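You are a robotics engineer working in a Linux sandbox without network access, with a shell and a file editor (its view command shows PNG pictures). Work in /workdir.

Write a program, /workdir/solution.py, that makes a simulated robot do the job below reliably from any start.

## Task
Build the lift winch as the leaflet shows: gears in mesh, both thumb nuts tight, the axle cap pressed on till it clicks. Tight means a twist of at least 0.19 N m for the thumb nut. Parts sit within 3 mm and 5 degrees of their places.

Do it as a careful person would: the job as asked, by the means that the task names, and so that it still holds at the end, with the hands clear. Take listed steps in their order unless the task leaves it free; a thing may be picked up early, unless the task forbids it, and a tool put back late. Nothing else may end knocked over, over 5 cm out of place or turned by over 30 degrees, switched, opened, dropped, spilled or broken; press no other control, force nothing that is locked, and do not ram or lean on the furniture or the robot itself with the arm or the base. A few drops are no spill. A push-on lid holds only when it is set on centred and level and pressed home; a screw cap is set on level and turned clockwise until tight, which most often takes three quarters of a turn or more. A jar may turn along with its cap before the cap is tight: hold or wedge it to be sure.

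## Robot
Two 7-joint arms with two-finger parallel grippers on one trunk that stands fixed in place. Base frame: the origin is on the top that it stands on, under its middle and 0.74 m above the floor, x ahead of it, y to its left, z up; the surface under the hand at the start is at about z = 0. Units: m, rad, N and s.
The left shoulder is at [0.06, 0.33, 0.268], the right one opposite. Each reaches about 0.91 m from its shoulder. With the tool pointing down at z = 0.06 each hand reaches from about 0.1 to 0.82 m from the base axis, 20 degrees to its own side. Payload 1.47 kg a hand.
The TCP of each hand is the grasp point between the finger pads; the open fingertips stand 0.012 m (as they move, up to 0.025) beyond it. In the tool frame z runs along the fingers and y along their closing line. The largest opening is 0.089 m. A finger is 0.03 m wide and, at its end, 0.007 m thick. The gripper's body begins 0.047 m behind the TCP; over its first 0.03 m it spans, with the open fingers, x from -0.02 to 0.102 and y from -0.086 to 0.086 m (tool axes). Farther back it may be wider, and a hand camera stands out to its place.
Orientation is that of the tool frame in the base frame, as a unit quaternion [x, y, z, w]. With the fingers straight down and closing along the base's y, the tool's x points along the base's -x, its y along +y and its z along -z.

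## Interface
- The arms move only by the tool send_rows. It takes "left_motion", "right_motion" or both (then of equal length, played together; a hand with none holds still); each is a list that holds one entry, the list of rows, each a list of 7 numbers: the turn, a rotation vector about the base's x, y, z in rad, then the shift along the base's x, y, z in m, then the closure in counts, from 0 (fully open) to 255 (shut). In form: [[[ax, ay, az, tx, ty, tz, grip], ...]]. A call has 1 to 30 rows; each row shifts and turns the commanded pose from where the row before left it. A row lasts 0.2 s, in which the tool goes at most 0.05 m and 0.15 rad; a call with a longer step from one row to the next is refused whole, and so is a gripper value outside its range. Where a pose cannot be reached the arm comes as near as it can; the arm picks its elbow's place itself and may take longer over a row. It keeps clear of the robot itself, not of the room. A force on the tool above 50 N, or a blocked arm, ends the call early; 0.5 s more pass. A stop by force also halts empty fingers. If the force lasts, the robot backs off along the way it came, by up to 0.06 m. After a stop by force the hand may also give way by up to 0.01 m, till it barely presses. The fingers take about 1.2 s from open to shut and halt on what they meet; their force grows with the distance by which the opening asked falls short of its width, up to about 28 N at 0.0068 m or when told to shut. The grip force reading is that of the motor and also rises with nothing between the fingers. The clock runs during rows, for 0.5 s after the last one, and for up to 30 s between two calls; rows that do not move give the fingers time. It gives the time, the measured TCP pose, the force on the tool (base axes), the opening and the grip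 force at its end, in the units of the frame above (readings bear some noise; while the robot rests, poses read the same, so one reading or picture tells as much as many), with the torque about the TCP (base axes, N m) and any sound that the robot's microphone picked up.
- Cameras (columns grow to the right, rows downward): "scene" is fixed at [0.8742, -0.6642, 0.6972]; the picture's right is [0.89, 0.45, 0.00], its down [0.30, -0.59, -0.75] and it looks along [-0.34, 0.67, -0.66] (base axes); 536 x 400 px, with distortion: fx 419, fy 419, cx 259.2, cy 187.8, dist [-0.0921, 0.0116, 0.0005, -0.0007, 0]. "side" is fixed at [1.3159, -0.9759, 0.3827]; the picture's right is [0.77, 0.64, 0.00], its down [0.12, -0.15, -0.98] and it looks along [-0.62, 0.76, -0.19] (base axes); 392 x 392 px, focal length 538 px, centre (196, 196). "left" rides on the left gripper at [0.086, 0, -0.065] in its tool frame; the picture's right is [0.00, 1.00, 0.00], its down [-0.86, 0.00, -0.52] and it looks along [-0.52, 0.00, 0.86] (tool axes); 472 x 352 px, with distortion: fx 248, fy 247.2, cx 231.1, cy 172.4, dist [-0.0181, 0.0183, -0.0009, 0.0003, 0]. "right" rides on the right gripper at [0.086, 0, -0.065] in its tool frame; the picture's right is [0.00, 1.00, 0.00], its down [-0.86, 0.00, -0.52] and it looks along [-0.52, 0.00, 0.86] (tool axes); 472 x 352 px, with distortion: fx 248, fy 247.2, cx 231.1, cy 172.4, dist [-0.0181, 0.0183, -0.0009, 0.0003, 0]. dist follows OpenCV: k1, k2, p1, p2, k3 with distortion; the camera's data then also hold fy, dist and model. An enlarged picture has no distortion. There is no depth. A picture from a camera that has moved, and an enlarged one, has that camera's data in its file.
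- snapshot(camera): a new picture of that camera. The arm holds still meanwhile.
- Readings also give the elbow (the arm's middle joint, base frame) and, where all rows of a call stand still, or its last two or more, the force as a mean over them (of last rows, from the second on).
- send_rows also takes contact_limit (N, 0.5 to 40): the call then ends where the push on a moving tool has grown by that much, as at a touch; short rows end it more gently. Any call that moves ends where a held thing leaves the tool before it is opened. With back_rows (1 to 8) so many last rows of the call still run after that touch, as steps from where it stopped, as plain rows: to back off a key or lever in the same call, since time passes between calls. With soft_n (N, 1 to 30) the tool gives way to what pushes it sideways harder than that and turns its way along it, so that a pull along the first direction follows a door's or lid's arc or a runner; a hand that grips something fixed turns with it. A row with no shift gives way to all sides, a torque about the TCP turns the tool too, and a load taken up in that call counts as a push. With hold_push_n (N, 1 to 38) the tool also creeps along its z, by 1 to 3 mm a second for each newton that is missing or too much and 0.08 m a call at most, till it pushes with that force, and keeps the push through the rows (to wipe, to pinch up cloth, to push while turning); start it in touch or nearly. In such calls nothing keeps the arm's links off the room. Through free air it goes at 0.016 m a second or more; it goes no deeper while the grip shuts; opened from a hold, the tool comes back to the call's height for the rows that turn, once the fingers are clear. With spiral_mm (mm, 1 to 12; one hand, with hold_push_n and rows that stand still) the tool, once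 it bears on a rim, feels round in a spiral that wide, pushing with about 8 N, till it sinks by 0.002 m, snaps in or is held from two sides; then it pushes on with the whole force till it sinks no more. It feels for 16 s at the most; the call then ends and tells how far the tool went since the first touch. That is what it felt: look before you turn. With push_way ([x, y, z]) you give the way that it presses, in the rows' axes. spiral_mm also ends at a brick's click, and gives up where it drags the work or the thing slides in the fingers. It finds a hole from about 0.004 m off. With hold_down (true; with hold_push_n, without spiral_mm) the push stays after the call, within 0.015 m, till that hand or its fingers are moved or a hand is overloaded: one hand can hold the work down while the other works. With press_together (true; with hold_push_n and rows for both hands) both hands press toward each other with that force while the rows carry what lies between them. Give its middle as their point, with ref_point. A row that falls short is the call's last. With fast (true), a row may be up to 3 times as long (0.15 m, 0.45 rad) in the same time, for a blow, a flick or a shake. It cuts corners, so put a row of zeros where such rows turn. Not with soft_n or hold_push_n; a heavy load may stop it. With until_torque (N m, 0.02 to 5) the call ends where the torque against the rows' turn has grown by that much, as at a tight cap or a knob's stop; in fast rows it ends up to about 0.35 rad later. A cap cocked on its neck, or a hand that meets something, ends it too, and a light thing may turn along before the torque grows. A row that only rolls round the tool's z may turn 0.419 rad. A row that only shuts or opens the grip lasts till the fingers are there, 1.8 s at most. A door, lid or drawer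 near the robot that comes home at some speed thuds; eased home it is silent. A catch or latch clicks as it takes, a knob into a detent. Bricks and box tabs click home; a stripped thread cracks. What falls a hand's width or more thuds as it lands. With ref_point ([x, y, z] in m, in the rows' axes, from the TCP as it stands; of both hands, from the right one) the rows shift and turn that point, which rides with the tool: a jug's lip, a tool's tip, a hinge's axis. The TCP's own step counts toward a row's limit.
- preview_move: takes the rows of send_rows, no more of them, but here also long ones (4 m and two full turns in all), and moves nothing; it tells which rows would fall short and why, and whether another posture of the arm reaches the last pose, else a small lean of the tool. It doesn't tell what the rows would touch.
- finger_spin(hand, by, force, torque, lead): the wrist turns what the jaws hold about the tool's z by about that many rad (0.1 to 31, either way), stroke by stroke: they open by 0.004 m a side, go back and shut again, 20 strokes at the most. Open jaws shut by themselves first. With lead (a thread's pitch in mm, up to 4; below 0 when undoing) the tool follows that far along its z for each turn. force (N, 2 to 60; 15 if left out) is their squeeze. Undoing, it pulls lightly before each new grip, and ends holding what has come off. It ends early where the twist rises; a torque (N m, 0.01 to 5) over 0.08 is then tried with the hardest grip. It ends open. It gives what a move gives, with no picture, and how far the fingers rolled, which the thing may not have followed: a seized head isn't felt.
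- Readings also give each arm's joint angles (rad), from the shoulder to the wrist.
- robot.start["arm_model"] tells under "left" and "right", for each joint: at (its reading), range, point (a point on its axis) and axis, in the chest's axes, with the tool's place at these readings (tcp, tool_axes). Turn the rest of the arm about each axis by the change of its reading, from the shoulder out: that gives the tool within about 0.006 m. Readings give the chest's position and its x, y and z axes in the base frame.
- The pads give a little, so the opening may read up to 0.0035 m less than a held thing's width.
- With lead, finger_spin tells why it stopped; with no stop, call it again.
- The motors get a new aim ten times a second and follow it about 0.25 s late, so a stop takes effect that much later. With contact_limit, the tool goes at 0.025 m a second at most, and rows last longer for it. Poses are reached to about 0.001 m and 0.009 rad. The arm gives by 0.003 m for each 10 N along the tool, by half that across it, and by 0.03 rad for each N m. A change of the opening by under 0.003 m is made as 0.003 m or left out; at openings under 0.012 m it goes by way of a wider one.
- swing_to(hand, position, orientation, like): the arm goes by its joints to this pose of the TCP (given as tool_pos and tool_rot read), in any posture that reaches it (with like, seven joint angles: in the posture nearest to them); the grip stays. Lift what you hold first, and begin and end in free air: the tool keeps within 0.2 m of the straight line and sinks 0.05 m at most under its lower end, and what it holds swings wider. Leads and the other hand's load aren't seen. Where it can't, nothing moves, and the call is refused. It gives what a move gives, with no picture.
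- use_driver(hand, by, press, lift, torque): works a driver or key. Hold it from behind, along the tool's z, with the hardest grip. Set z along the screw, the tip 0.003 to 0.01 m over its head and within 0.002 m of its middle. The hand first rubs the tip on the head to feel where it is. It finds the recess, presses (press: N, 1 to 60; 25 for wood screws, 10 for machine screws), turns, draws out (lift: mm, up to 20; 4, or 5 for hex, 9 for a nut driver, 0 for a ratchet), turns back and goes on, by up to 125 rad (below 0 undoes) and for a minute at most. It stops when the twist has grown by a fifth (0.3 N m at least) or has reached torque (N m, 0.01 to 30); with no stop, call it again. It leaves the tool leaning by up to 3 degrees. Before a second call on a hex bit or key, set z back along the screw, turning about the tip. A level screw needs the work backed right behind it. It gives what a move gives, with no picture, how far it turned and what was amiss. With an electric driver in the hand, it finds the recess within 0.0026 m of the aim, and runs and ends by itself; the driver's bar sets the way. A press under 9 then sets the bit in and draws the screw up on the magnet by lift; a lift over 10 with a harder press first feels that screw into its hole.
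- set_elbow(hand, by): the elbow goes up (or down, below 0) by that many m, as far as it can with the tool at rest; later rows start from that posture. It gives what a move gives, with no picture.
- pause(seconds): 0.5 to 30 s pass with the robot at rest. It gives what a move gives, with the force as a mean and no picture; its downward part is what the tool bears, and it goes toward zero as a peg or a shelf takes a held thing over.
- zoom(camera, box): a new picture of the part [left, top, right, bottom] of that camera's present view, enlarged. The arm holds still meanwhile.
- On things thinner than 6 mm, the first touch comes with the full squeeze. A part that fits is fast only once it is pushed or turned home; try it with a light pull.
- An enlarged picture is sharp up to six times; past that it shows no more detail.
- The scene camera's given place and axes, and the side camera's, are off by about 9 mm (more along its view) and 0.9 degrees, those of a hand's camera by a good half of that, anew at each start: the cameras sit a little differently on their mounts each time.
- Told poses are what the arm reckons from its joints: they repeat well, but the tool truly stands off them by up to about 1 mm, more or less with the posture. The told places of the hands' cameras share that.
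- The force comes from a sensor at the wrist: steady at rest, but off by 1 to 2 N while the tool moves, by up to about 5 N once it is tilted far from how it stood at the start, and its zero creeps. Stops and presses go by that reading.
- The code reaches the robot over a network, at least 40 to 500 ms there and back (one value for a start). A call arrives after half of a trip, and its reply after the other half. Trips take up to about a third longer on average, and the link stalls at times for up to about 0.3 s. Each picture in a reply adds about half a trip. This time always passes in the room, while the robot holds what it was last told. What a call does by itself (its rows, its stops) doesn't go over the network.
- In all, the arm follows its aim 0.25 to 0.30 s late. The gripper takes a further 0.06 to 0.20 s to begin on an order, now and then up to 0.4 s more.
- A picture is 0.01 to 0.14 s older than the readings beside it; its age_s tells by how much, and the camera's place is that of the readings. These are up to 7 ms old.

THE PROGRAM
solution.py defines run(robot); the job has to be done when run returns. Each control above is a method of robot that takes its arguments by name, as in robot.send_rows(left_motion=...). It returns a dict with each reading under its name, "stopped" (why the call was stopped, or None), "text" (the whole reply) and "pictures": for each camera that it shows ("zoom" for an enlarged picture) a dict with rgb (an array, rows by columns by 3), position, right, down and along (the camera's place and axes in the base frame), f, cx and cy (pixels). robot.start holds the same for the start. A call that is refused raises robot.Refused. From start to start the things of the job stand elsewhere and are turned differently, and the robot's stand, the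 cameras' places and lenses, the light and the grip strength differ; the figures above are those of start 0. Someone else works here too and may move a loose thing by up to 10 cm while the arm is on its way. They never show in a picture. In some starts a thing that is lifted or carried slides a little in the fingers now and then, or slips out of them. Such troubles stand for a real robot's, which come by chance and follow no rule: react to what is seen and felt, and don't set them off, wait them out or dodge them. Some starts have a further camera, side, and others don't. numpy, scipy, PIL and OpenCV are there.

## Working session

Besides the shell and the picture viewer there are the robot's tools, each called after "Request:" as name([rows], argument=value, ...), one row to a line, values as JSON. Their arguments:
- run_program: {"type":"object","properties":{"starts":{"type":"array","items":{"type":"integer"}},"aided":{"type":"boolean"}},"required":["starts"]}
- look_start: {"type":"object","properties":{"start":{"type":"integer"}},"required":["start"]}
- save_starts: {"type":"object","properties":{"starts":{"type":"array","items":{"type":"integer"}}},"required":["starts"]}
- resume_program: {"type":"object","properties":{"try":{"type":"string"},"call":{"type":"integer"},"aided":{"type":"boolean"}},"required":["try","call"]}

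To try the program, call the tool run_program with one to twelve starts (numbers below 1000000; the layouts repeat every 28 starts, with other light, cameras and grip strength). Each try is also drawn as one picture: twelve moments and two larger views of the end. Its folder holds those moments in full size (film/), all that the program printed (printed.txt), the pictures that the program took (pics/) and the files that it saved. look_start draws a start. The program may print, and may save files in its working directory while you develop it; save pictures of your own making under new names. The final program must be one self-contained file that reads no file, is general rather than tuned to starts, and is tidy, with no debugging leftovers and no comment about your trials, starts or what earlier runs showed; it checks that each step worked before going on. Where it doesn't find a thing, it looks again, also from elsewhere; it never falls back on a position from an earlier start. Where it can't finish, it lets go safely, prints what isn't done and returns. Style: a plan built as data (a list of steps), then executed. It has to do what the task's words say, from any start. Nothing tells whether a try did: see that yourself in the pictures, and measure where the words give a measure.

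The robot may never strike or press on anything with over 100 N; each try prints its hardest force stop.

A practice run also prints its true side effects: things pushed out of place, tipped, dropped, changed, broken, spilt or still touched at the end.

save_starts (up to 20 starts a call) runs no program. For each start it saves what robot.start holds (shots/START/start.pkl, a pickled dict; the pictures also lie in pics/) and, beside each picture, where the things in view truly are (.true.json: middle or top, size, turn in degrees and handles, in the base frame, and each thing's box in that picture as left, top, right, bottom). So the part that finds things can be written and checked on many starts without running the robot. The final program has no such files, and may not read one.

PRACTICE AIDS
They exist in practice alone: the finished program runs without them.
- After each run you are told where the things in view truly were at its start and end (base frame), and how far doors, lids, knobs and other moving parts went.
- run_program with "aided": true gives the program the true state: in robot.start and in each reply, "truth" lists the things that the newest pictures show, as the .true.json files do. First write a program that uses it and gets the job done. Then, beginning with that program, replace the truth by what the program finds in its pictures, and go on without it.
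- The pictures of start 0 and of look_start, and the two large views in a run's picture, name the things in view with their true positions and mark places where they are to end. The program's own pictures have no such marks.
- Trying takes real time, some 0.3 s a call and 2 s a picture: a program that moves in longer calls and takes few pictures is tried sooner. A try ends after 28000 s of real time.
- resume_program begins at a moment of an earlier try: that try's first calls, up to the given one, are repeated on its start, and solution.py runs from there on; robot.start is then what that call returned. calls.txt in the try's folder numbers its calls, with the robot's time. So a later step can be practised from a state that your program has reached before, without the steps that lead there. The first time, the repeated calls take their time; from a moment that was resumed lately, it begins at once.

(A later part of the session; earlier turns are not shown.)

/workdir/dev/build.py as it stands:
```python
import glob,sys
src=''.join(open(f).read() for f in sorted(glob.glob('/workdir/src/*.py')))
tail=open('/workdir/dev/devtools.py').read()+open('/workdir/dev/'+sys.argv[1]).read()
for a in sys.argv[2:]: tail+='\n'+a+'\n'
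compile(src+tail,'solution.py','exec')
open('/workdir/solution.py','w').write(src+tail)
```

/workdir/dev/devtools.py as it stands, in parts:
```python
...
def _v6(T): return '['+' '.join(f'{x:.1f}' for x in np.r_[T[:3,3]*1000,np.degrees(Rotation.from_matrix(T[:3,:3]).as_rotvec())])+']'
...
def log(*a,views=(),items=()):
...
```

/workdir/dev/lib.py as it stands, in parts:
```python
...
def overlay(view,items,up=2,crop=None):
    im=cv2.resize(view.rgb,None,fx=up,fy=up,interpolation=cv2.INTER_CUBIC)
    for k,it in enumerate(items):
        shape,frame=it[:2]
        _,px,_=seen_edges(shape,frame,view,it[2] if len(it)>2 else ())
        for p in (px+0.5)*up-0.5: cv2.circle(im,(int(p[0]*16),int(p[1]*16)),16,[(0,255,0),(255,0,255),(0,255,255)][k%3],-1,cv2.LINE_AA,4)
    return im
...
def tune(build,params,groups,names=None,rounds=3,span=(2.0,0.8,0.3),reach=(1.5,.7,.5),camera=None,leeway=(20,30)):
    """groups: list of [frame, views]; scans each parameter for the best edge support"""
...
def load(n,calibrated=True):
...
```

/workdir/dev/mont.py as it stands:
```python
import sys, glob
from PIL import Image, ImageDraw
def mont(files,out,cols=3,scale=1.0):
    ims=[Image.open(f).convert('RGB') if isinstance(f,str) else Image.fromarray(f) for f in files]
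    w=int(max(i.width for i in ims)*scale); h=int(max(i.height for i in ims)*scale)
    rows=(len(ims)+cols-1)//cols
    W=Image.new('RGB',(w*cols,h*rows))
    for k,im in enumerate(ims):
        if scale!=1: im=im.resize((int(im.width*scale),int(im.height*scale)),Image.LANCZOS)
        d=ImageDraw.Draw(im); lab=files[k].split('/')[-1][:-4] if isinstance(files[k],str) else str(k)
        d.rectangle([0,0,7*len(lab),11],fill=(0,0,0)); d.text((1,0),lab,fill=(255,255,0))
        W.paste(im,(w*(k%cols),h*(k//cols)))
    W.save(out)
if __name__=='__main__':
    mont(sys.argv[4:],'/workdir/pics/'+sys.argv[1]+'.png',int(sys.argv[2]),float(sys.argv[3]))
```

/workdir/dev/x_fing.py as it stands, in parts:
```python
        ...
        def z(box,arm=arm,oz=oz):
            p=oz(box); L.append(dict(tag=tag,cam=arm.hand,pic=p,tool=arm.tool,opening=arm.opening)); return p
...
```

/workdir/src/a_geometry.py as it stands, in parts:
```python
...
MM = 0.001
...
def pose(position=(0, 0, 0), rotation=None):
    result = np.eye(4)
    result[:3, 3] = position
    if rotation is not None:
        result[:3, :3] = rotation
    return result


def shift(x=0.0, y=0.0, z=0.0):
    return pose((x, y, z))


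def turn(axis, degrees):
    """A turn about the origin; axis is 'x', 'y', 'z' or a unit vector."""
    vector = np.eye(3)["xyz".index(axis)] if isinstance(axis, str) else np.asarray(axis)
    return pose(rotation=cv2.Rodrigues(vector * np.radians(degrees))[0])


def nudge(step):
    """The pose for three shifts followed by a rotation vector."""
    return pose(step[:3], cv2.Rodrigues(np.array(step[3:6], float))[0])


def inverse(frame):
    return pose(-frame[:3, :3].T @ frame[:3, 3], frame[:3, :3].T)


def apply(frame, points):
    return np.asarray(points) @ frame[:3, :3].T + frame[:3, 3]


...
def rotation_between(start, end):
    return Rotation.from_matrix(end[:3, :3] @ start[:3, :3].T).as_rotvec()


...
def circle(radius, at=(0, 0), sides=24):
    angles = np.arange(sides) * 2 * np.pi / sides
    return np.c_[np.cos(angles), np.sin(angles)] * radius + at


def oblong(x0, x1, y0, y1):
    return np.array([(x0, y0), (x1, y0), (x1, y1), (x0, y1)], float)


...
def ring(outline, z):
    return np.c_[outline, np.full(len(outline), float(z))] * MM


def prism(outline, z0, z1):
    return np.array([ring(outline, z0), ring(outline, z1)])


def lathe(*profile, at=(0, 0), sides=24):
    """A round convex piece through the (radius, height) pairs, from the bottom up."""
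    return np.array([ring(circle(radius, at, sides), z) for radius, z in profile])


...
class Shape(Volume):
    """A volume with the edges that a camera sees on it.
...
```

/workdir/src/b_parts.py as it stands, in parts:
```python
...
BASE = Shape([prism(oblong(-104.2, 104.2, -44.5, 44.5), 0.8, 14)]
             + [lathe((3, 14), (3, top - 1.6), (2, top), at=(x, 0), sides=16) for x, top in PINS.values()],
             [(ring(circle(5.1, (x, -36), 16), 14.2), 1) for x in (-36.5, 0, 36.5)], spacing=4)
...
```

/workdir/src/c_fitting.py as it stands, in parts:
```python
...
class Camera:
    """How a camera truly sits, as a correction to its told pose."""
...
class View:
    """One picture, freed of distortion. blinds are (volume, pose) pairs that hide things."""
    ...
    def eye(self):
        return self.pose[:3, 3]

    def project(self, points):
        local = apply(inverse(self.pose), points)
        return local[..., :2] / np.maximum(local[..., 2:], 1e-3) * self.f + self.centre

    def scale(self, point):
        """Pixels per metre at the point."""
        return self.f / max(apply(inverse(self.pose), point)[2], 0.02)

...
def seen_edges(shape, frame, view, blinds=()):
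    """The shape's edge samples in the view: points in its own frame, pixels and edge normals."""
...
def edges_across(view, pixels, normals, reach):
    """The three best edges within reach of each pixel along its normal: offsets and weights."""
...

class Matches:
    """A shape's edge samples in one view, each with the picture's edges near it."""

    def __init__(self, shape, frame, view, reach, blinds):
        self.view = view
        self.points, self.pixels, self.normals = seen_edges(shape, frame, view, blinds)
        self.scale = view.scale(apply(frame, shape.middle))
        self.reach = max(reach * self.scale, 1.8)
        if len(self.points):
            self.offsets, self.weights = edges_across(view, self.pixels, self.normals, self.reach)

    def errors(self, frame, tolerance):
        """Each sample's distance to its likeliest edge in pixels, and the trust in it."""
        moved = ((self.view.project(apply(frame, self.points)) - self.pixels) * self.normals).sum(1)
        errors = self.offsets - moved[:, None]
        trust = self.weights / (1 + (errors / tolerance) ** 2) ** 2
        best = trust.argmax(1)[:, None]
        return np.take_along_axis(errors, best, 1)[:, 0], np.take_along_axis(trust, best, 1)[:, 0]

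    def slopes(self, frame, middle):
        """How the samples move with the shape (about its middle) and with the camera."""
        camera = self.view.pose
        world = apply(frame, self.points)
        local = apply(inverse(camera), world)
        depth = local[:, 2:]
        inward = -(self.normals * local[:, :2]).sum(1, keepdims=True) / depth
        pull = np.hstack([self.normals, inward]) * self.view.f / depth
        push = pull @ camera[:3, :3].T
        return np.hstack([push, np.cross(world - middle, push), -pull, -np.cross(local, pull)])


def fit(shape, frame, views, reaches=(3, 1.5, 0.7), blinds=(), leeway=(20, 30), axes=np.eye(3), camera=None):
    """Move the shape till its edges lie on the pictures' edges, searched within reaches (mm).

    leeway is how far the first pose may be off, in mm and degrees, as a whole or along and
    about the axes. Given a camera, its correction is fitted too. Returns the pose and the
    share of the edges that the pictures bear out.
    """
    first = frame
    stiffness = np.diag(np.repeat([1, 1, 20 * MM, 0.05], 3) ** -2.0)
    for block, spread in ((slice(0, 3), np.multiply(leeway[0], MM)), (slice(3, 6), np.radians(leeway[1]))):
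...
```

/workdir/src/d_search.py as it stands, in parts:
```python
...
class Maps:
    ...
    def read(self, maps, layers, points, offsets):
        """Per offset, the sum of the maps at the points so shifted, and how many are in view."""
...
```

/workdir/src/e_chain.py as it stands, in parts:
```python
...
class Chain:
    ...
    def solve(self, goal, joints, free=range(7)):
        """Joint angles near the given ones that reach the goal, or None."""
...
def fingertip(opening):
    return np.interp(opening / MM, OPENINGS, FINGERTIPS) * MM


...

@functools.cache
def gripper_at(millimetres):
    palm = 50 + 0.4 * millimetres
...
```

Request:
run_program(starts=[7,8,1], aided=true)

```text
start 7: the program ran to its end; ended at 109 s after 88 calls; force stops 0; side effects: none; picture: runs/016_start7/film.png
truly, at the start (base frame, m): winch base middle [0.465, -0.07, 0.061], turned 90.0 degrees; double gear middle [0.413, -0.275, 0.023], turned -93.0 degrees; drive pinion middle [0.5, -0.301, 0.049], turned 104.0 degrees; brass collar middle [0.469, -0.254, 0.018], turned 129.0 degrees; drum gear middle [0.636, -0.286, 0.021], turned -21.0 degrees; string drum middle [0.481, -0.435, 0.014], turned 137.0 degrees; white spacer middle [0.603, 0.228, 0.026], turned -70.0 degrees; black pillar middle [0.354, 0.077, 0.026], turned 103.0 degrees; black pillar middle [0.569, 0.162, 0.038], turned 83.0 degrees; top plate middle [0.6, -0.07, 0.025], turned 90.0 degrees; winch crank middle [0.591, -0.219, 0.029], turned -43.0 degrees; thumb nut middle [0.487, 0.066, 0.018], turned 54.0 degrees; thumb nut middle [0.561, 0.311, 0.006], turned 139.0 degrees; axle cap middle [0.69, 0.01, 0.007], turned 149.0 degrees; winch leaflet middle [0.211, 0.039, 0.133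], turned 84.0 degrees; winch project board middle [0.525, -0.07, 0.011], turned 90.0 degrees
truly, at the end (base frame, m): winch base middle [0.465, -0.07, 0.061], turned 90.0 degrees; double gear middle [0.413, -0.275, 0.023], turned -93.0 degrees; drive pinion middle [0.5, -0.301, 0.049], turned 104.0 degrees; brass collar middle [0.469, -0.254, 0.018], turned 129.0 degrees; drum gear middle [0.636, -0.286, 0.021], turned -21.0 degrees; string drum middle [0.481, -0.435, 0.014], turned 137.0 degrees; white spacer middle [0.603, 0.228, 0.026], turned -70.0 degrees; black pillar middle [0.354, 0.077, 0.026], turned 103.0 degrees; black pillar middle [0.569, 0.162, 0.038], turned 83.0 degrees; top plate middle [0.6, -0.07, 0.025], turned 90.0 degrees; winch crank middle [0.591, -0.219, 0.029], turned -43.0 degrees; thumb nut middle [0.487, 0.066, 0.018], turned 54.0 degrees; thumb nut middle [0.561, 0.311, 0.006], turned 139.0 degrees; axle cap middle [0.69, 0.01, 0.007], turned 149.0 degrees; winch project board middle [0.525, -0.07, 0.011], turned 90.0 degrees; winch leaflet middle [0.211, 0.039, 0.133], turned 84.0 degrees

start 8: the program ran to its end; ended at 114 s after 88 calls; force stops 0; side effects: none; picture: runs/016_start8/film.png
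truly, at the start (base frame, m): winch base middle [0.465, -0.07, 0.061], turned 90.0 degrees; double gear middle [0.403, -0.243, 0.023], turned 11.0 degrees; drive pinion middle [0.378, -0.068, 0.049], turned -45.0 degrees; brass collar middle [0.271, -0.367, 0.006], turned 111.0 degrees; drum gear middle [0.588, -0.263, 0.021], turned 68.0 degrees; string drum middle [0.539, -0.337, 0.026], turned 23.0 degrees; white spacer middle [0.473, 0.245, 0.026], turned -130.0 degrees; black pillar middle [0.44, 0.121, 0.038], turned -97.0 degrees; black pillar middle [0.602, 0.205, 0.038], turned -129.0 degrees; top plate middle [0.6, -0.07, 0.025], turned 90.0 degrees; winch crank middle [0.674, -0.347, 0.029], turned 135.0 degrees; thumb nut middle [0.552, 0.086, 0.018], turned 131.0 degrees; thumb nut middle [0.516, 0.314, 0.006], turned 112.0 degrees; axle cap middle [0.693, 0.153, 0.007], turned 79.0 degrees; winch leaflet middle [0.198, 0.016, 0.133], turned 81.0 degrees; winch project board middle [0.525, -0.07, 0.011], turned 90.0 degrees
truly, at the end (base frame, m): winch base middle [0.465, -0.07, 0.061], turned 90.0 degrees; double gear middle [0.403, -0.243, 0.023], turned 11.0 degrees; drive pinion middle [0.378, -0.068, 0.049], turned -45.0 degrees; brass collar middle [0.271, -0.367, 0.006], turned 111.0 degrees; drum gear middle [0.588, -0.263, 0.021], turned 68.0 degrees; string drum middle [0.539, -0.337, 0.026], turned 23.0 degrees; white spacer middle [0.473, 0.245, 0.026], turned -130.0 degrees; black pillar middle [0.44, 0.121, 0.038], turned -97.0 degrees; black pillar middle [0.602, 0.205, 0.038], turned -129.0 degrees; top plate middle [0.6, -0.07, 0.025], turned 90.0 degrees; winch crank middle [0.674, -0.347, 0.029], turned 135.0 degrees; thumb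 nut middle [0.552, 0.086, 0.018], turned 131.0 degrees; thumb nut middle [0.516, 0.314, 0.006], turned 112.0 degrees; axle cap middle [0.693, 0.153, 0.007], turned 79.0 degrees; winch project board middle [0.525, -0.07, 0.011], turned 90.0 degrees; reel recorder middle [0.488, -0.27, -0.192], turned 90.0 degrees

start 1: the program ran to its end; ended at 101 s after 88 calls; force stops 0; side effects: none; picture: runs/016_start1/film.png
truly, at the start (base frame, m): winch base middle [0.465, -0.07, 0.061], turned 90.0 degrees; double gear middle [0.448, -0.271, 0.023], turned -36.0 degrees; drive pinion middle [0.577, -0.316, 0.049], turned -135.0 degrees; brass collar middle [0.667, -0.016, 0.018], turned -101.0 degrees; drum gear middle [0.664, -0.294, 0.021], turned 33.0 degrees; string drum middle [0.486, -0.426, 0.014], turned 160.0 degrees; white spacer middle [0.647, 0.155, 0.026], turned -39.0 degrees; black pillar middle [0.42, 0.126, 0.038], turned 33.0 degrees; black pillar middle [0.429, 0.179, 0.038], turned -166.0 degrees; top plate middle [0.6, -0.07, 0.025], turned 90.0 degrees; winch crank middle [0.57, -0.255, 0.029], turned 77.0 degrees; thumb nut middle [0.57, 0.135, 0.018], turned -6.0 degrees; thumb nut middle [0.433, 0.251, 0.018], turned -19.0 degrees; axle cap middle [0.689, -0.171, 0.007], turned -126.0 degrees; winch leaflet middle [0.199, -0.004, 0.133], turned 85.0 degrees; winch project board middle [0.525, -0.07, 0.011], turned 90.0 degrees
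truly, at the end (base frame, m): winch base middle [0.465, -0.07, 0.061], turned 90.0 degrees; double gear middle [0.448, -0.271, 0.023], turned -36.0 degrees; drive pinion middle [0.577, -0.316, 0.049], turned -135.0 degrees; brass collar middle [0.667, -0.016, 0.018], turned -101.0 degrees; drum gear middle [0.664, -0.294, 0.021], turned 33.0 degrees; string drum middle [0.486, -0.426, 0.014], turned 160.0 degrees; white spacer middle [0.647, 0.155, 0.026], turned -39.0 degrees; black pillar middle [0.42, 0.126, 0.038], turned 33.0 degrees; black pillar middle [0.429, 0.179, 0.038], turned -166.0 degrees; top plate middle [0.6, -0.07, 0.025], turned 90.0 degrees; winch crank middle [0.57, -0.255, 0.029], turned 77.0 degrees; thumb nut middle [0.57, 0.135, 0.018], turned -6.0 degrees; thumb nut middle [0.433, 0.251, 0.018], turned -19.0 degrees; axle cap middle [0.689, -0.171, 0.007], turned -126.0 degrees; winch project board middle [0.525, -0.07, 0.011], turned 90.0 degrees; winch leaflet middle [0.199, -0.004, 0.133], turned 85.0 degrees
```

```bash
cd /workdir && cat runs/016_start{7,8,1}/log.txt | cut -c1-160; cd dev && python - <<'E'
from lib import *
L=pickle.load(open('/workdir/runs/016_start7/log.pkl','rb'))
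F=[l for l in L if l['tag']=='fing' and l['cam']=='right']
print([(round(l['opening']*1e3,1),round(l['pic']['f'])) for l in F])
ims=[np.uint8(255*(l['pic']['rgb']/255)**.55) for l in F]
mont([ims[0],ims[2],ims[3],ims[4]],'/workdir/pics/m.png',2,1.3)
E
```

```text
17s c11 calibrated left 5 0.6429 [463.9 -70.7 12.0 0.0 0.2 89.7] [-2.6 1.5 -2.7 0.7 -0.0 0.1]
45s c36 touch left 0 True 25.1 25.1 [-0.8  0.7  2.2]
51s c41 touch left 0.0249 True 25.8 25.8 [-0.7  0.5  2.6]
71s c55 calibrated right 5 0.5154 [464.5 -69.8 12.0 0.2 0.2 90.8] [-0.8 2.1 -7.2 -0.1 0.4 -0.6]
99s c80 touch right 0 True 23.7 23.7 [-1.1 -0.5  2.9]
105s c85 touch right 0.0249 True 24.5 24.5 [-0.6 -0.9  2.7]
18s c11 calibrated left 5 0.6722 [465.3 -69.7 12.0 -0.0 0.1 89.9] [1.1 1.6 2.9 -0.3 -0.3 0.2]
47s c36 touch left 0 True 24.6 24.6 [-0.7  0.5  2.5]
53s c41 touch left 0.0247 True 25.5 25.5 [-0.9  0.4  2.4]
74s c55 calibrated right 5 0.5901 [464.7 -70.1 12.0 -0.0 0.1 90.2] [2.9 0.8 3.2 0.1 -0.5 0.1]
104s c80 touch right 0 True 24.6 24.5 [-1.3 -0.7  2.2]
110s c85 touch right 0.0247 True 25.4 25.4 [-1.  -0.2  2.2]
16s c11 calibrated left 5 0.6058 [465.1 -69.4 12.0 0.0 0.1 90.0] [-2.3 -3.4 1.6 -0.1 -0.4 -0.1]
42s c36 touch left 0 True 24.5 24.5 [-1.   0.8  2.7]
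47s c41 touch left 0.0252 True 25.4 25.4 [-0.9  0.5  2.9]
66s c55 calibrated right 5 0.6155 [464.8 -70.0 12.0 -0.0 0.0 90.0] [3.9 1.1 11.5 -0.3 0.4 -0.1]
92s c80 touch right 0 True 24.9 24.9 [-0.8 -0.3  2.2]
97s c85 touch right 0.0247 True 25.4 25.3 [-1.3 -0.3  2.3]
[(88.8, 355), (59.9, 484), (40.0, 643), (24.9, 776), (0.0, 776)]
```

View /workdir/pics/m.png

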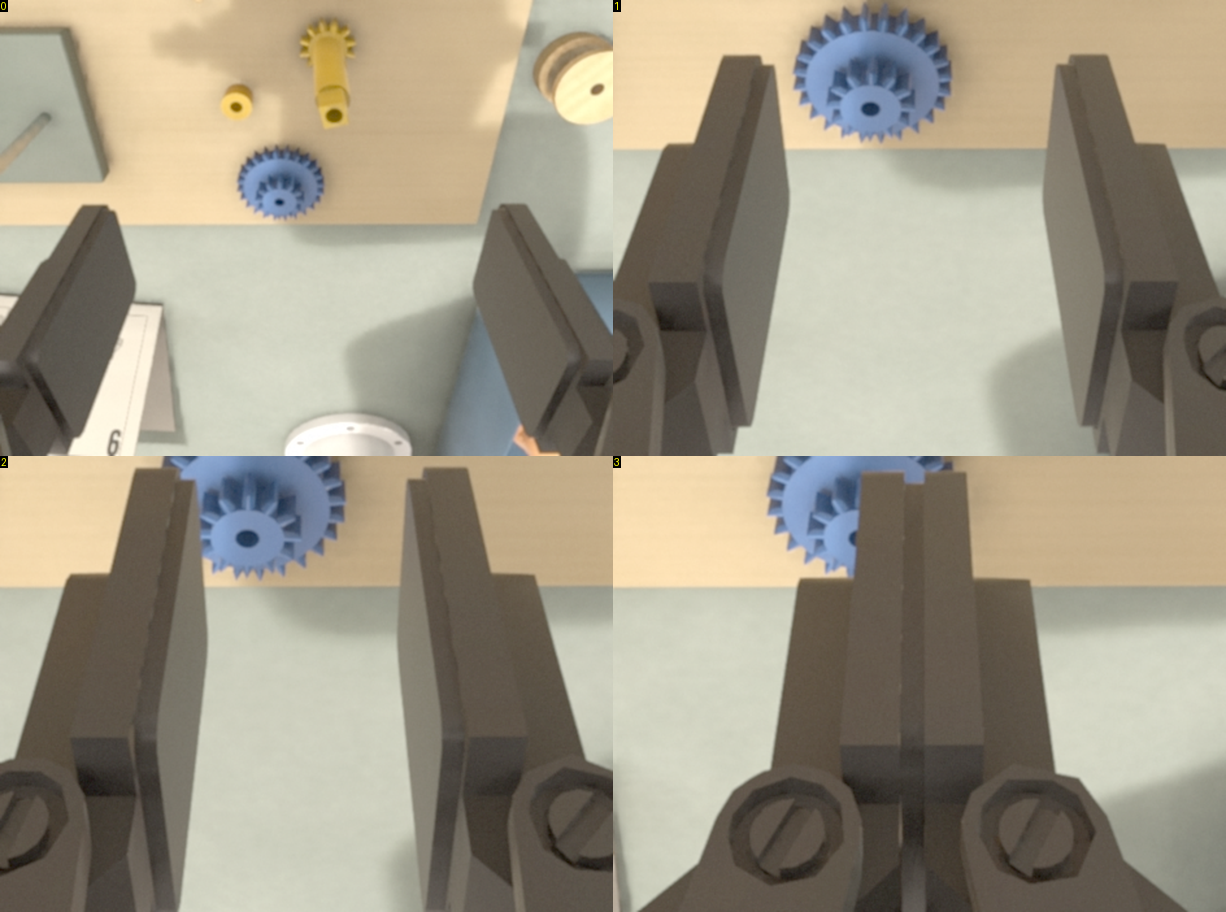

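```bash
cd /workdir/dev && cat > t_fing.py <<'E'
from lib import *
exec(open('devtools.py').read())
def jaws(o,hw=15,pw=14,pt=2,th=7,pin=1,ln=31,gap=0):
    i=o/2+gap; 
    ps=[prism(oblong(-hw,hw,i+pt,i+th),-ln,0),prism(oblong(-pw,pw,i,i+pt),-ln,-pin)]
    return Shape(ps+[apply(turn('z',180),p) for p in ps],spacing=1.5)
def sc(frame,views,sh=BASE):
    t=[Matches(sh,frame,v,1.0*MM,()).errors(frame,.5)[1] for v in views]
    return np.concatenate(t).mean()
D={}
for n in (7,8,1):
    L=pickle.load(open(f'/workdir/runs/016_start{n}/log.pkl','rb'))
    for h in('left','right'):
        cam=Camera(); V=[View(l['pic'],cam) for l in L if l['cam']==h and l['tag'] in('cal','near')]
        fs=[v.f for v in V]; out=[]
        for k in (.99,.995,1,1.005,1.01,1.015,1.02):
            for v,f in zip(V,fs): v.f=f*k
            cam.correction=np.eye(4)
            fr,s=fit(BASE,shift(.465,-.07,.012)@turn('z',90),V,(14,10,7,5,3,1.5,.7,.7),camera=cam)
            out.append((sc(fr,V),k,fr,cam.correction.copy()))
        b=max(out,key=lambda o:o[0]); print(n,h,len(V),np.round([o[0] for o in out],3),b[1],_v6(b[2]),_v6(b[3]),_v6(out[2][3]))
        cam.correction=out[2][3]
        D[n,h]=(cam,[l for l in L if l['cam']==h and l['tag']=='fing'],out)
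pickle.dump({k:(v[0].correction,v[1],v[2]) for k,v in D.items()},open('fing.pkl','wb'))
ims=[]
for (n,h),(cam,F,_) in D.items():
    for l in F[:4]:
        v=View(l['pic'],cam); o=l['opening']; f0=l['tool']@shift(z=fingertip(o)); sh=jaws(o*1e3)
        f,s=fit(sh,f0,[v],(4,2,1,.5,.3),leeway=(10,.3))
        print(n,h,round(o*1e3),_v6(inverse(f0)@f),round(s,2),end='  ')
        if n==7 and h=='right': v.rgb=np.uint8(255*(v.rgb/255)**.55); ims.append(overlay(v,[(sh,f)],up=1))
    print()
mont(ims,'/workdir/pics/m.png',2,1.3)
E
python t_fing.py
```

```text
7 left 7 [0.43 0.44 0.44 0.44 0.43 0.43 0.42] 1 [464.0 -70.7 12.5 -0.0 0.1 89.8] [-3.0 1.5 -3.1 0.6 0.0 0.0] [-3.0 1.5 -3.1 0.6 0.0 0.0]
7 right 7 [0.32 0.33 0.34 0.35 0.36 0.36 0.35] 1.01 [464.5 -69.8 9.1 0.2 0.2 90.1] [1.0 0.7 -7.2 -0.2 -0.0 0.1] [0.9 0.9 -5.0 -0.2 0.0 0.1]
8 left 7 [0.44 0.46 0.47 0.47 0.47 0.46 0.45] 1.005 [465.3 -69.6 12.2 -0.0 0.0 89.8] [1.2 1.6 1.3 -0.3 -0.3 0.3] [1.1 1.7 2.5 -0.3 -0.3 0.3]
8 right 7 [0.36 0.37 0.38 0.38 0.38 0.37 0.37] 1.005 [464.7 -70.0 11.2 0.0 0.0 90.0] [3.4 -0.0 2.5 -0.0 -0.6 0.3] [3.3 0.1 3.6 -0.0 -0.6 0.4]
1 left 7 [0.37 0.38 0.38 0.38 0.37 0.37 0.37] 0.995 [465.2 -69.4 12.4 0.0 0.0 90.2] [-2.7 -3.1 2.5 -0.1 -0.3 -0.3] [-2.8 -3.2 1.4 -0.1 -0.3 -0.2]
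1 right 7 [0.41 0.42 0.42 0.41 0.39 0.38 0.37] 1 [464.8 -70.0 11.2 -0.0 0.0 90.3] [3.4 0.5 12.2 -0.3 0.5 -0.3] [3.4 0.5 12.2 -0.3 0.5 -0.3]
7 left 89 [1.2 -0.4 -1.6 -0.0 -0.1 0.0] 0.4  7 left 60 [1.1 -0.4 -0.9 0.0 -0.0 -0.0] 0.4  7 left 40 [1.0 -0.4 -2.4 0.1 -0.0 -0.3] 0.47  7 left 25 [1.1 -0.5 -0.9 0.0 0.0 0.1] 0.51  
7 right 89 [0.5 -0.1 0.4 0.0 -0.1 -0.1] 0.37  7 right 60 [0.5 -0.1 -2.3 0.1 -0.1 0.1] 0.41  7 right 40 [0.3 -0.1 -0.5 -0.1 -0.1 0.2] 0.49  7 right 25 [0.4 -0.0 2.8 -0.3 -0.0 0.1] 0.48  
8 left 89 [1.0 -0.6 -2.8 0.1 -0.1 -0.1] 0.36  8 left 60 [1.0 -0.4 -0.9 -0.0 -0.0 0.1] 0.41  8 left 40 [1.2 -0.5 -3.5 -0.1 -0.1 0.4] 0.47  8 left 25 [1.6 -0.4 -1.4 -0.1 -0.0 0.2] 0.51  
8 right 89 [0.4 0.5 -0.8 0.0 -0.1 0.0] 0.35  8 right 60 [0.4 0.4 -1.0 0.1 -0.1 0.0] 0.37  8 right 40 [0.5 0.4 -2.2 0.0 -0.1 0.2] 0.41  8 right 25 [1.0 0.6 -1.5 -0.1 -0.0 -0.1] 0.49  
1 left 89 [1.1 -0.7 -1.6 0.1 -0.1 -0.1] 0.36  1 left 60 [1.0 -0.7 -0.7 0.0 -0.1 -0.1] 0.4  1 left 40 [0.9 -0.8 -2.6 0.1 -0.1 -0.0] 0.41  1 left 25 [1.6 -0.8 -2.0 0.1 -0.1 0.0] 0.46  
1 right 89 [0.5 -0.2 -0.1 0.1 -0.1 -0.1] 0.42  1 right 60 [0.3 -0.3 -1.4 0.1 -0.1 0.0] 0.33  1 right 40 [0.2 -0.3 -1.7 0.0 -0.1 0.2] 0.38  1 right 25 [0.9 -0.3 -2.0 0.1 -0.1 -0.1] 0.51  
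```

View /workdir/pics/m.png

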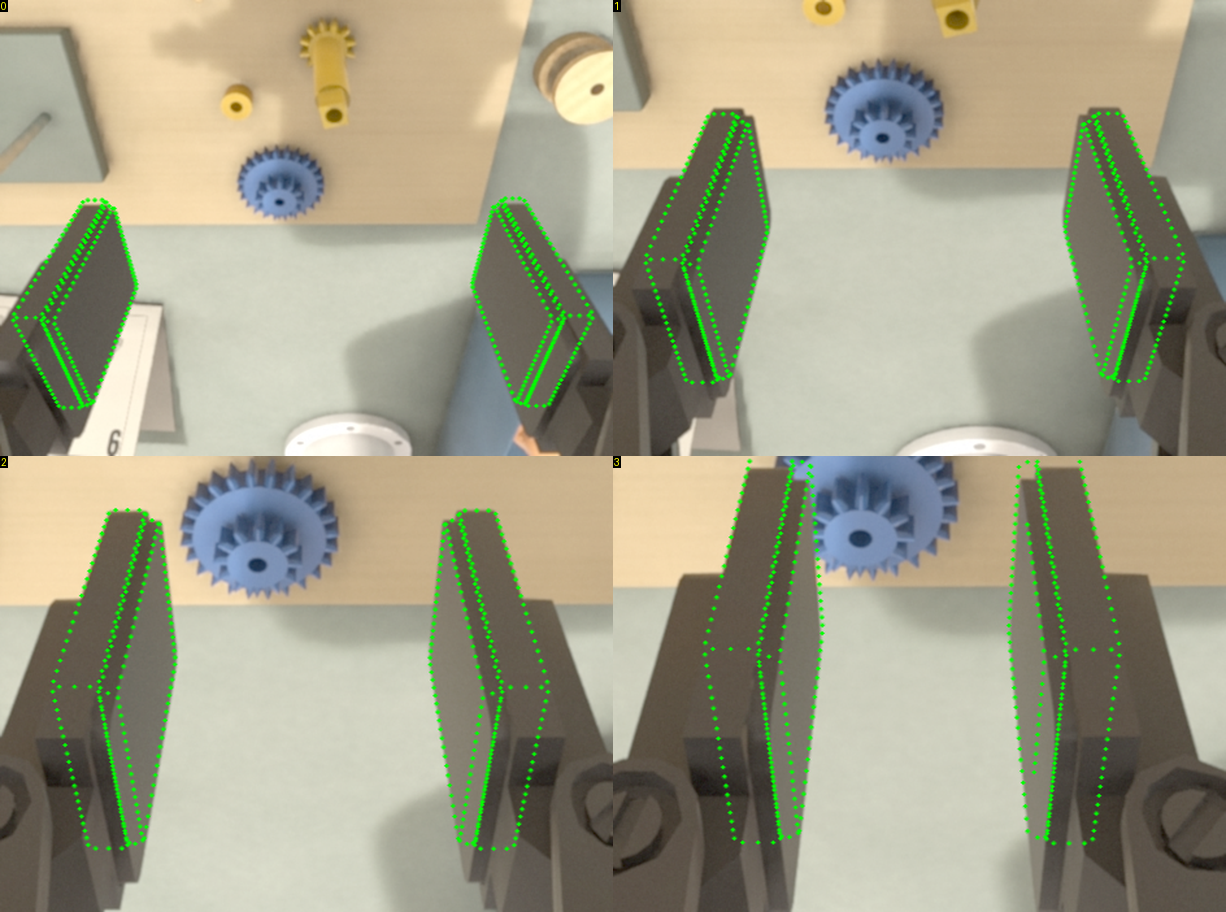

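```bash
cd /workdir/dev && cat > t_fing2.py <<'E'
from lib import *
exec(open('devtools.py').read())
def jaws(o,hw=14.5,pw=14,pt=2,th=7,pin=1,ln=37.5,gap=0):
    i=o/2+gap; 
    ps=[prism(oblong(-hw,hw,i+pt,i+th),-ln,0),prism(oblong(-pw,pw,i,i+pt),-ln+pin,-pin)]
    return Shape(ps+[apply(turn('z',180),p) for p in ps],spacing=1.5)
D=pickle.load(open('fing.pkl','rb'))
G=[]
for (n,h),(c,F,_) in D.items():
    cam=Camera(); cam.correction=c
    for l in F[1:4]:
        v=View(l['pic'],cam); o=l['opening']; f0=l['tool']@shift(z=fingertip(o))
        G.append([n,h,o,v,f0,f0@shift(.0007,0,-.001)])
P=dict(hw=14.5,pw=14,pt=2,th=7,pin=1,ln=37.5,gap=0)
def score(P,tol):
    t=[]
    for g in G[::2]:
        m=Matches(jaws(g[2]*1e3,**P),g[5],g[3],tol*2.5*MM,()); t.append(m.errors(g[5],max(tol*MM*m.scale,.8))[1])
    return np.concatenate(t).mean()
for span in (1.2,.6,.3):
    for g in G: g[5],s=fit(jaws(g[2]*1e3,**P),g[5],[g[3]],(2,1,.5,.3),leeway=(10,.1))
    for k in P:
        xs=P[k]+np.linspace(-1,1,7)*span
        ss=np.array([score({**P,k:x},max(span/3,.15)) for x in xs]); w=np.maximum(ss-(ss.max()-0.3*np.ptp(ss)),0)
        P[k]=float((xs*w).sum()/w.sum())
    print({k:round(v,2) for k,v in P.items()},flush=True)
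ims=[]
for k,g in enumerate(G):
    sh=jaws(g[2]*1e3,**P); g[5],s=fit(sh,g[5],[g[3]],(2,1,.5,.3),leeway=(10,.1))
    print(g[0],g[1],round(g[2]*1e3),_v6(inverse(g[4])@g[5])[:-12],round(s,2),end='\n' if k%3==2 else '   ')
    if k in(4,5): v=g[3]; v.rgb=np.uint8(255*(v.rgb/255)**.55); ims.append(overlay(v,[(sh,g[5])],up=1))
mont(ims,'/workdir/pics/m.png',2,1.3)
E
python t_fing2.py
```

```text
{'hw': 14.62, 'pw': 14.19, 'pt': 2.0, 'th': 7.0, 'pin': 1.0, 'ln': 37.5, 'gap': 0.0}
{'hw': 14.73, 'pw': 14.12, 'pt': 2.0, 'th': 7.0, 'pin': 1.0, 'ln': 37.5, 'gap': 0.0}
{'hw': 14.87, 'pw': 13.95, 'pt': 2.03, 'th': 7.0, 'pin': 1.05, 'ln': 37.53, 'gap': -0.0}
7 left 60 [1.2 -0.4 -2.7 0. 0.49   7 left 40 [1.1 -0.4 -2.7 -0 0.57   7 left 25 [1.2 -0.5 -2.6 -0. 0.66
7 right 60 [0.6 -0.1 -0.4 0. 0.49   7 right 40 [0.5 -0.1 -0.6 -0. 0.56   7 right 25 [0.4 -0.1 -0.5 -0. 0.67
8 left 60 [1.1 -0.4 -2.7 - 0.51   8 left 40 [1.2 -0.4 -3.0 -0 0.57   8 left 25 [1.7 -0.4 -3.3 -0 0.71
8 right 60 [0.4 0.5 -1.8 -0 0.46   8 right 40 [0.6 0.4 -2.1 0 0.53   8 right 25 [1.1 0.5 -2.2 0. 0.62
1 left 60 [1.1 -0.7 -2.5 0. 0.51   1 left 40 [1.1 -0.8 -2.6 0. 0.56   1 left 25 [-3.7 0.4 0.7  0.44
1 right 60 [0.4 -0.2 -1.1 0. 0.5   1 right 40 [0.4 -0.3 -1.2 0. 0.54   1 right 25 [1.1 -0.3 -1.6 0. 0.69
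```

View /workdir/pics/m.png

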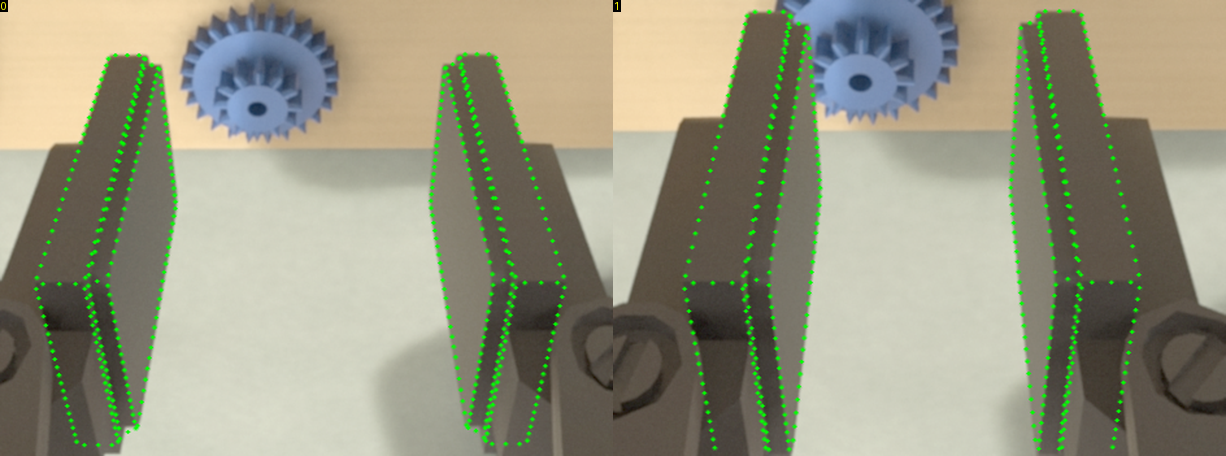

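```bash
cd /workdir/dev && cat > t_fing3.py <<'E'
from lib import *
exec(open('devtools.py').read())
def jaws(o):
    i=o/2
    ps=[prism(oblong(-15,15,i+2,i+7),-37.5,0),prism(oblong(-14,14,i,i+2),-36.5,-1)]
    return Shape(ps+[apply(turn('z',180),p) for p in ps],spacing=1.5)
def base(s=1,hx=104.2,hy=44.5,z0=.8,z1=14,st=85,g=36.5,hs=86.4,hy_=98,hb=72.4,dy=-36,dr=5.1,pr=3):
    P=[(-st,hs),(-g,hy_),(0,hb),(g,hb),(st,hs)]
    return Shape([s*p for p in [prism(oblong(-hx,hx,-hy,hy),z0,z1)]+[lathe((pr,z1),(pr,t-1.6),(2,t),at=(x,0),sides=16) for x,t in P]],
       [(s*ring(circle(dr,(x,dy),16),z1+.2),1) for x in(-g,0,g)],spacing=4)
D=pickle.load(open('fing.pkl','rb')); G=[]
for (n,h),(c,F,out) in D.items():
    cam=Camera(); cam.correction=c.copy(); l=F[2]
    v=View(l['pic'],cam); o=l['opening']; f0=l['tool']@shift(z=fingertip(o)-.0007)
    f,s=fit(jaws(o*1e3),f0,[v],(3,2,1,.5,.3),leeway=(10,.05))
    d=(f-f0)[:3,3]; cam.correction=inverse(v.told)@pose(-d)@v.pose
    L=pickle.load(open(f'/workdir/runs/016_start{n}/log.pkl','rb'))
    V=[View(l['pic'],cam) for l in L if l['cam']==h and l['tag'] in('cal','near')]
    print(n,h,_v6(cam.correction))
    for v in V:
        f,s=fit(BASE,out[2][2],[v],(3,1.5,.7,.5),leeway=(10,.1)); print('     ',np.round((f[:3,3]-(.465,-.07,.012))*1e3,1),end='')
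        G.append([f,[v]])
    print()
pickle.dump([(g[0],) for g in G],open('/tmp/g.pkl','wb'))
tune(base,dict(hx=104.2,hy=44.5,z0=.8,g=36.5,hs=86.4,hy_=98,hb=72.4,dy=-36,dr=5.1,pr=3),G[::2],span=(1.2,.6,.4),leeway=(10,.1))
E
python t_fing3.py; python - <<'E'
import json,glob
t=json.load(open(glob.glob('/workdir/shots/1/pics/*scene*.true.json')[0]))
for x in (t if isinstance(t,list) else t['things']): print(x['name'],x['size'])
E
```

```text
7 left [-2.5 1.3 -0.8 0.6 0.0 0.0]
      [-0.7 -1.9 -1.5]      [-1.7 -0.9 -1.6]      [-1.3  0.4 -1.4]      [ 0.1  0.2 -1.4]      [-1.1 -0.3 -1.2]      [-1.6  0.5 -1.5]      [-2.  -1.6 -1.4]
7 right [1.0 1.2 -4.9 -0.2 0.0 0.1]
      [-0.8  0.8 -2.2]      [-0.9 -0.  -2.9]      [-0.3  0.  -2. ]      [-0.5  0.1 -2.5]      [-0.2  0.4 -1.8]      [-0.5 -0.3 -2.5]      [-1.   0.4 -2.9]
8 left [1.6 1.5 5.1 -0.3 -0.3 0.3]
      [ 0.4 -0.9 -2. ]      [-0.4 -0.1 -2.3]      [ 0.1  1.6 -2.1]      [ 1.4  1.2 -1.5]      [ 0.3  0.9 -1.8]      [-0.5  1.9 -2.1]      [-0.8 -0.4 -2.3]
8 right [2.9 -0.2 5.2 -0.0 -0.6 0.4]
      [ 0.   0.6 -1.9]      [-0.7  0.3 -2.6]      [-0.5 -0.3 -1.9]      [ 0.  -0.7 -1.8]      [-0.6 -0.4 -1.2]      [-0.8 -0.5 -2.1]      [-1.   0.8 -2.2]
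1 left [-2.0 -3.4 3.5 -0.1 -0.3 -0.2]
      [ 0.6 -0.6 -1.6]      [-0.6 -0.1 -2. ]      [-0.4  1.4 -1. ]      [ 0.7  1.7 -1.5]      [-0.2  1.3 -1.3]      [-0.7  1.7 -1.5]      [-0.5 -0.7 -1.9]
1 right [3.7 0.5 12.8 -0.3 0.5 -0.3]
      [-0.5  0.  -1.2]      [-0.4 -0.2 -1.1]      [ 0.4 -0.1 -1.2]      [ 0.1  0.2 -1.2]      [-0.3 -0.2 -0.9]      [-0.  -0.4 -1.5]      [-0.7 -0.2 -1.3]
{'hx': 104.34, 'hy': 44.6, 'z0': 0.54, 'g': 36.45, 'hs': 86.32, 'hy_': 97.75, 'hb': 72.36, 'dy': -35.94, 'dr': 5.17, 'pr': 2.9} 0.729
{'hx': 104.37, 'hy': 44.6, 'z0': 0.37, 'g': 36.47, 'hs': 86.32, 'hy_': 97.7, 'hb': 72.34, 'dy': -35.94, 'dr': 5.18, 'pr': 2.91} 0.733
{'hx': 104.4, 'hy': 44.61, 'z0': 0.34, 'g': 36.49, 'hs': 86.3, 'hy_': 97.66, 'hb': 72.32, 'dy': -35.94, 'dr': 5.18, 'pr': 2.92} 0.736
winch base [0.21, 0.09, 0.098]
double gear [0.051, 0.051, 0.022]
drive pinion [0.028, 0.028, 0.073]
brass collar [0.016, 0.016, 0.012]
drum gear [0.051, 0.051, 0.018]
string drum [0.04, 0.04, 0.028]
white spacer [0.014, 0.014, 0.028]
black pillar [0.018, 0.018, 0.051]
black pillar [0.018, 0.018, 0.051]
top plate [0.2, 0.03, 0.008]
winch crank [0.043, 0.02, 0.034]
thumb nut [0.025, 0.025, 0.011]
thumb nut [0.025, 0.025, 0.011]
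axle cap [0.016, 0.016, 0.014]
winch leaflet [0.42, 0.193, 0.265]
winch project board [0.66, 0.3, 0.021]
```

```bash
cd /workdir
python - <<'E'
s=open('src/c_fitting.py').read()
a=s.index('class Matches:')
s=s[:a]+'''class Matches:
    """A shape's edge samples in one view, each with the picture's edges near it."""

    def __init__(self, shape, frame, view, reach, blinds=(), fixed=False):
        self.view, self.fixed = view, frame if fixed else None
        self.points, self.pixels, self.normals = seen_edges(shape, frame, view, blinds)
        self.scale = view.scale(apply(frame, shape.middle))
        self.reach = max(reach * self.scale, 1.8)
        if len(self.points):
            self.offsets, self.weights = edges_across(view, self.pixels, self.normals, self.reach)

    def errors(self, frame, tolerance):
        """Each sample's distance to its likeliest edge in pixels, and the trust in it."""
        moved = ((self.view.project(apply(frame, self.points)) - self.pixels) * self.normals).sum(1)
        errors = self.offsets - moved[:, None]
        trust = self.weights / (1 + (errors / tolerance) ** 2) ** 2
        best = trust.argmax(1)[:, None]
        return np.take_along_axis(errors, best, 1)[:, 0], np.take_along_axis(trust, best, 1)[:, 0]

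    def slopes(self, frame, middle):
        """How the samples move with the shape (about its middle) and with the camera."""
        camera = self.view.pose
        world = apply(frame, self.points)
        local = apply(inverse(camera), world)
        depth = local[:, 2:]
        inward = -(self.normals * local[:, :2]).sum(1, keepdims=True) / depth
        pull = np.hstack([self.normals, inward]) * self.view.f / depth
        push = pull @ camera[:3, :3].T * (self.fixed is None)
        return np.hstack([push, np.cross(world - middle, push), -pull, -np.cross(local, pull)])


def fit(shape, frame, views, reaches=(3, 1.5, 0.7), blinds=(), leeway=(20, 30), axes=np.eye(3),
        camera=None, anchors=()):
    """Move the shape till its edges lie on the pictures' edges, searched within reaches (mm).

    leeway is how far the first pose may be off, in mm and degrees, as a whole or along and
    about the axes. Given a camera, its correction is fitted too, also to the anchors: known
    (shape, pose, view). Returns the pose and the share of the edges that the pictures bear out.
    """
    first = frame
    stiffness = np.diag(np.repeat([1, 1, 20 * MM, 0.05], 3) ** -2.0)
    for block, spread in ((slice(0, 3), np.multiply(leeway[0], MM)), (slice(3, 6), np.radians(leeway[1]))):
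        stiffness[block, block] = axes * spread ** -2.0 @ axes.T
    free = 12 if camera else 6
    for reach in reaches:
        matches = [Matches(shape, frame, view, reach * MM, blinds) for view in views]
        matches += [Matches(*anchor, reach * MM, fixed=True) for anchor in anchors]
        matches = [match for match in matches if len(match.points)]
        for narrowing in (0.8, 0.5, 0.35, 0.35):
            middle = apply(frame, shape.middle)
            drift = np.r_[middle - apply(first, shape.middle), rotation_between(first, frame), np.zeros(6)]
            curvature, gradient = stiffness.copy(), -stiffness @ drift
            for match in matches:
                tolerance, place = match.reach * narrowing, frame if match.fixed is None else match.fixed
                errors, trust = match.errors(place, tolerance)
                slopes = match.slopes(place, middle)
                slopes[:, 6:] *= match.view.camera is camera
                weighted = slopes.T * trust / (2 * tolerance) ** 2
                curvature += weighted @ slopes
                gradient += weighted @ errors
            step = np.linalg.solve(curvature[:free, :free], gradient[:free])
            frame = pose(middle) @ nudge(step) @ pose(-middle) @ frame
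            if camera:
                camera.correction = camera.correction @ nudge(step[6:])
    trust = [match.errors(frame, max(1.2, 0.6 * MM * match.scale))[1] for match in matches if match.fixed is None]
    return frame, float(np.concatenate(trust).mean()) if trust else 0.0
'''
open('src/c_fitting.py','w').write(s)
s=open('src/e_chain.py').read()
s=s.replace('''@functools.cache
def gripper_at''','''def jaws(opening):
    """The two fingertips as the hand's camera sees them."""
    inner, tip = opening / MM / 2, fingertip(opening) / MM - 2.2
    pieces = [prism(oblong(-15, 15, inner + 2, inner + 7), tip - 37.5, tip),
              prism(oblong(-14, 14, inner, inner + 2), tip - 36.5, tip - 1)]
    return Shape(pieces + [apply(turn("z", 180), piece) for piece in pieces], spacing=1.5)


@functools.cache
def gripper_at''')
open('src/e_chain.py','w').write(s)
E
cd dev && cat > t_fing4.py <<'E'
from lib import *
exec(open('devtools.py').read())
for n in (7,8,1):
    L=pickle.load(open(f'/workdir/runs/016_start{n}/log.pkl','rb'))
    for h in('left','right'):
      for use in ((0,1,2,3,4),(0,2,3),(0,1,2,3,4,5,6)):
        cam=Camera(); V=[View(l['pic'],cam) for l in L if l['cam']==h and l['tag'] in('cal','near')]; V=[V[i] for i in use]
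        l=[l for l in L if l['cam']==h and l['tag']=='fing'][2]; v=View(l['pic'],cam)
        fr,s=fit(BASE,shift(.465,-.07,.012)@turn('z',90),V,(14,10,7,5,3,1.5,.7),camera=cam)
        fr,s2=fit(BASE,fr,V,(3,2,1,.6),camera=cam,anchors=[(jaws(l['opening']),l['tool'],v)])
        f,s3=fit(jaws(l['opening']),l['tool'],[v],(1,.5),leeway=(10,.05))
        print(n,h,len(V),_v6(fr),_v6(cam.correction),round(s,2),round(s2,2),_v6(inverse(l['tool'])@f)[:14],round(s3,2))
E
python t_fing4.py
```

```text
7 left 5 [463.9 -70.7 12.1 -0.0 0.2 89.6] [-2.2 2.2 -2.5 0.8 -0.1 0.2] 0.65 0.64 [0.3 -0.0 -0.2 0.6
7 left 3 [464.1 -70.8 11.7 -0.1 0.2 89.6] [-2.0 2.4 -2.4 0.9 -0.2 0.2] 0.67 0.64 [0.2 -0.0 -0.0 0.6
7 left 7 [464.0 -70.7 12.5 -0.0 0.1 89.9] [-2.6 1.8 -3.0 0.7 -0.0 -0.0] 0.66 0.65 [0.8 -0.2 -0.5 0.61
7 right 5 [464.5 -69.8 10.5 0.1 0.1 90.0] [1.1 2.4 -6.2 0.0 -0.0 0.1] 0.57 0.55 [-0.0 -0.0 0.1 0.59
7 right 3 [464.4 -69.7 8.3 0.2 0.2 90.6] [-1.0 0.0 -4.1 -0.2 0.4 -0.3] 0.59 0.59 [-2.9 -0.0 0.2 0.37
7 right 7 [464.6 -69.8 10.6 0.1 0.1 90.0] [1.1 2.3 -6.3 0.0 -0.0 0.1] 0.58 0.56 [0.1 -0.0 0.1  0.59
8 left 5 [465.3 -69.7 11.9 -0.1 0.1 89.7] [2.0 2.2 3.2 -0.2 -0.5 0.4] 0.67 0.66 [0.5 0.1 -0.3  0.59
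8 left 3 [465.4 -69.8 11.6 -0.2 0.1 89.7] [1.9 2.5 3.5 -0.1 -0.5 0.4] 0.67 0.65 [0.2 0.0 -0.0  0.59
8 left 7 [465.3 -69.6 12.1 -0.0 0.0 89.9] [1.4 1.8 2.7 -0.3 -0.3 0.2] 0.67 0.67 [0.9 -0.2 -0.7 0.6
8 right 5 [464.7 -70.1 11.2 -0.0 0.1 90.2] [2.5 0.7 3.8 0.1 -0.4 0.2] 0.6 0.6 [0.1 0.0 -0.0  0.57
8 right 3 [464.8 -70.0 11.7 -0.0 0.0 90.3] [2.4 0.6 3.8 0.0 -0.4 0.1] 0.61 0.6 [0.1 -0.0 -0.0 0.56
8 right 7 [464.7 -70.0 11.3 -0.0 -0.0 90.0] [2.8 0.5 3.6 0.1 -0.4 0.4] 0.6 0.59 [0.3 0.0 -0.1  0.57
1 left 5 [465.1 -69.4 11.8 -0.0 0.1 89.8] [-1.3 -2.5 1.9 0.0 -0.5 0.1] 0.61 0.59 [0.2 -0.0 -0.1 0.6
1 left 3 [465.4 -69.4 8.3 -0.0 0.1 89.5] [-1.1 -4.6 5.3 0.1 -0.6 0.3] 0.65 0.63 [0.3 -0.0 -0.2 0.4
1 left 7 [465.2 -69.4 12.2 -0.0 -0.0 90.2] [-2.1 -3.1 1.4 -0.1 -0.4 -0.3] 0.6 0.59 [0.8 -0.2 -0.4 0.6
1 right 5 [464.8 -70.0 11.6 -0.0 0.0 89.9] [4.0 1.5 11.5 -0.2 0.3 -0.1] 0.63 0.62 [0.0 0.0 0.0 0 0.59
1 right 3 [465.0 -70.1 12.2 -0.0 -0.0 90.0] [4.0 1.3 11.5 -0.3 0.3 -0.1] 0.69 0.68 [0.0 -0.0 0.0  0.59
1 right 7 [464.8 -70.0 11.8 -0.0 -0.0 90.1] [3.9 1.4 11.5 -0.2 0.4 -0.2] 0.63 0.62 [0.1 -0.0 0.0  0.59
```

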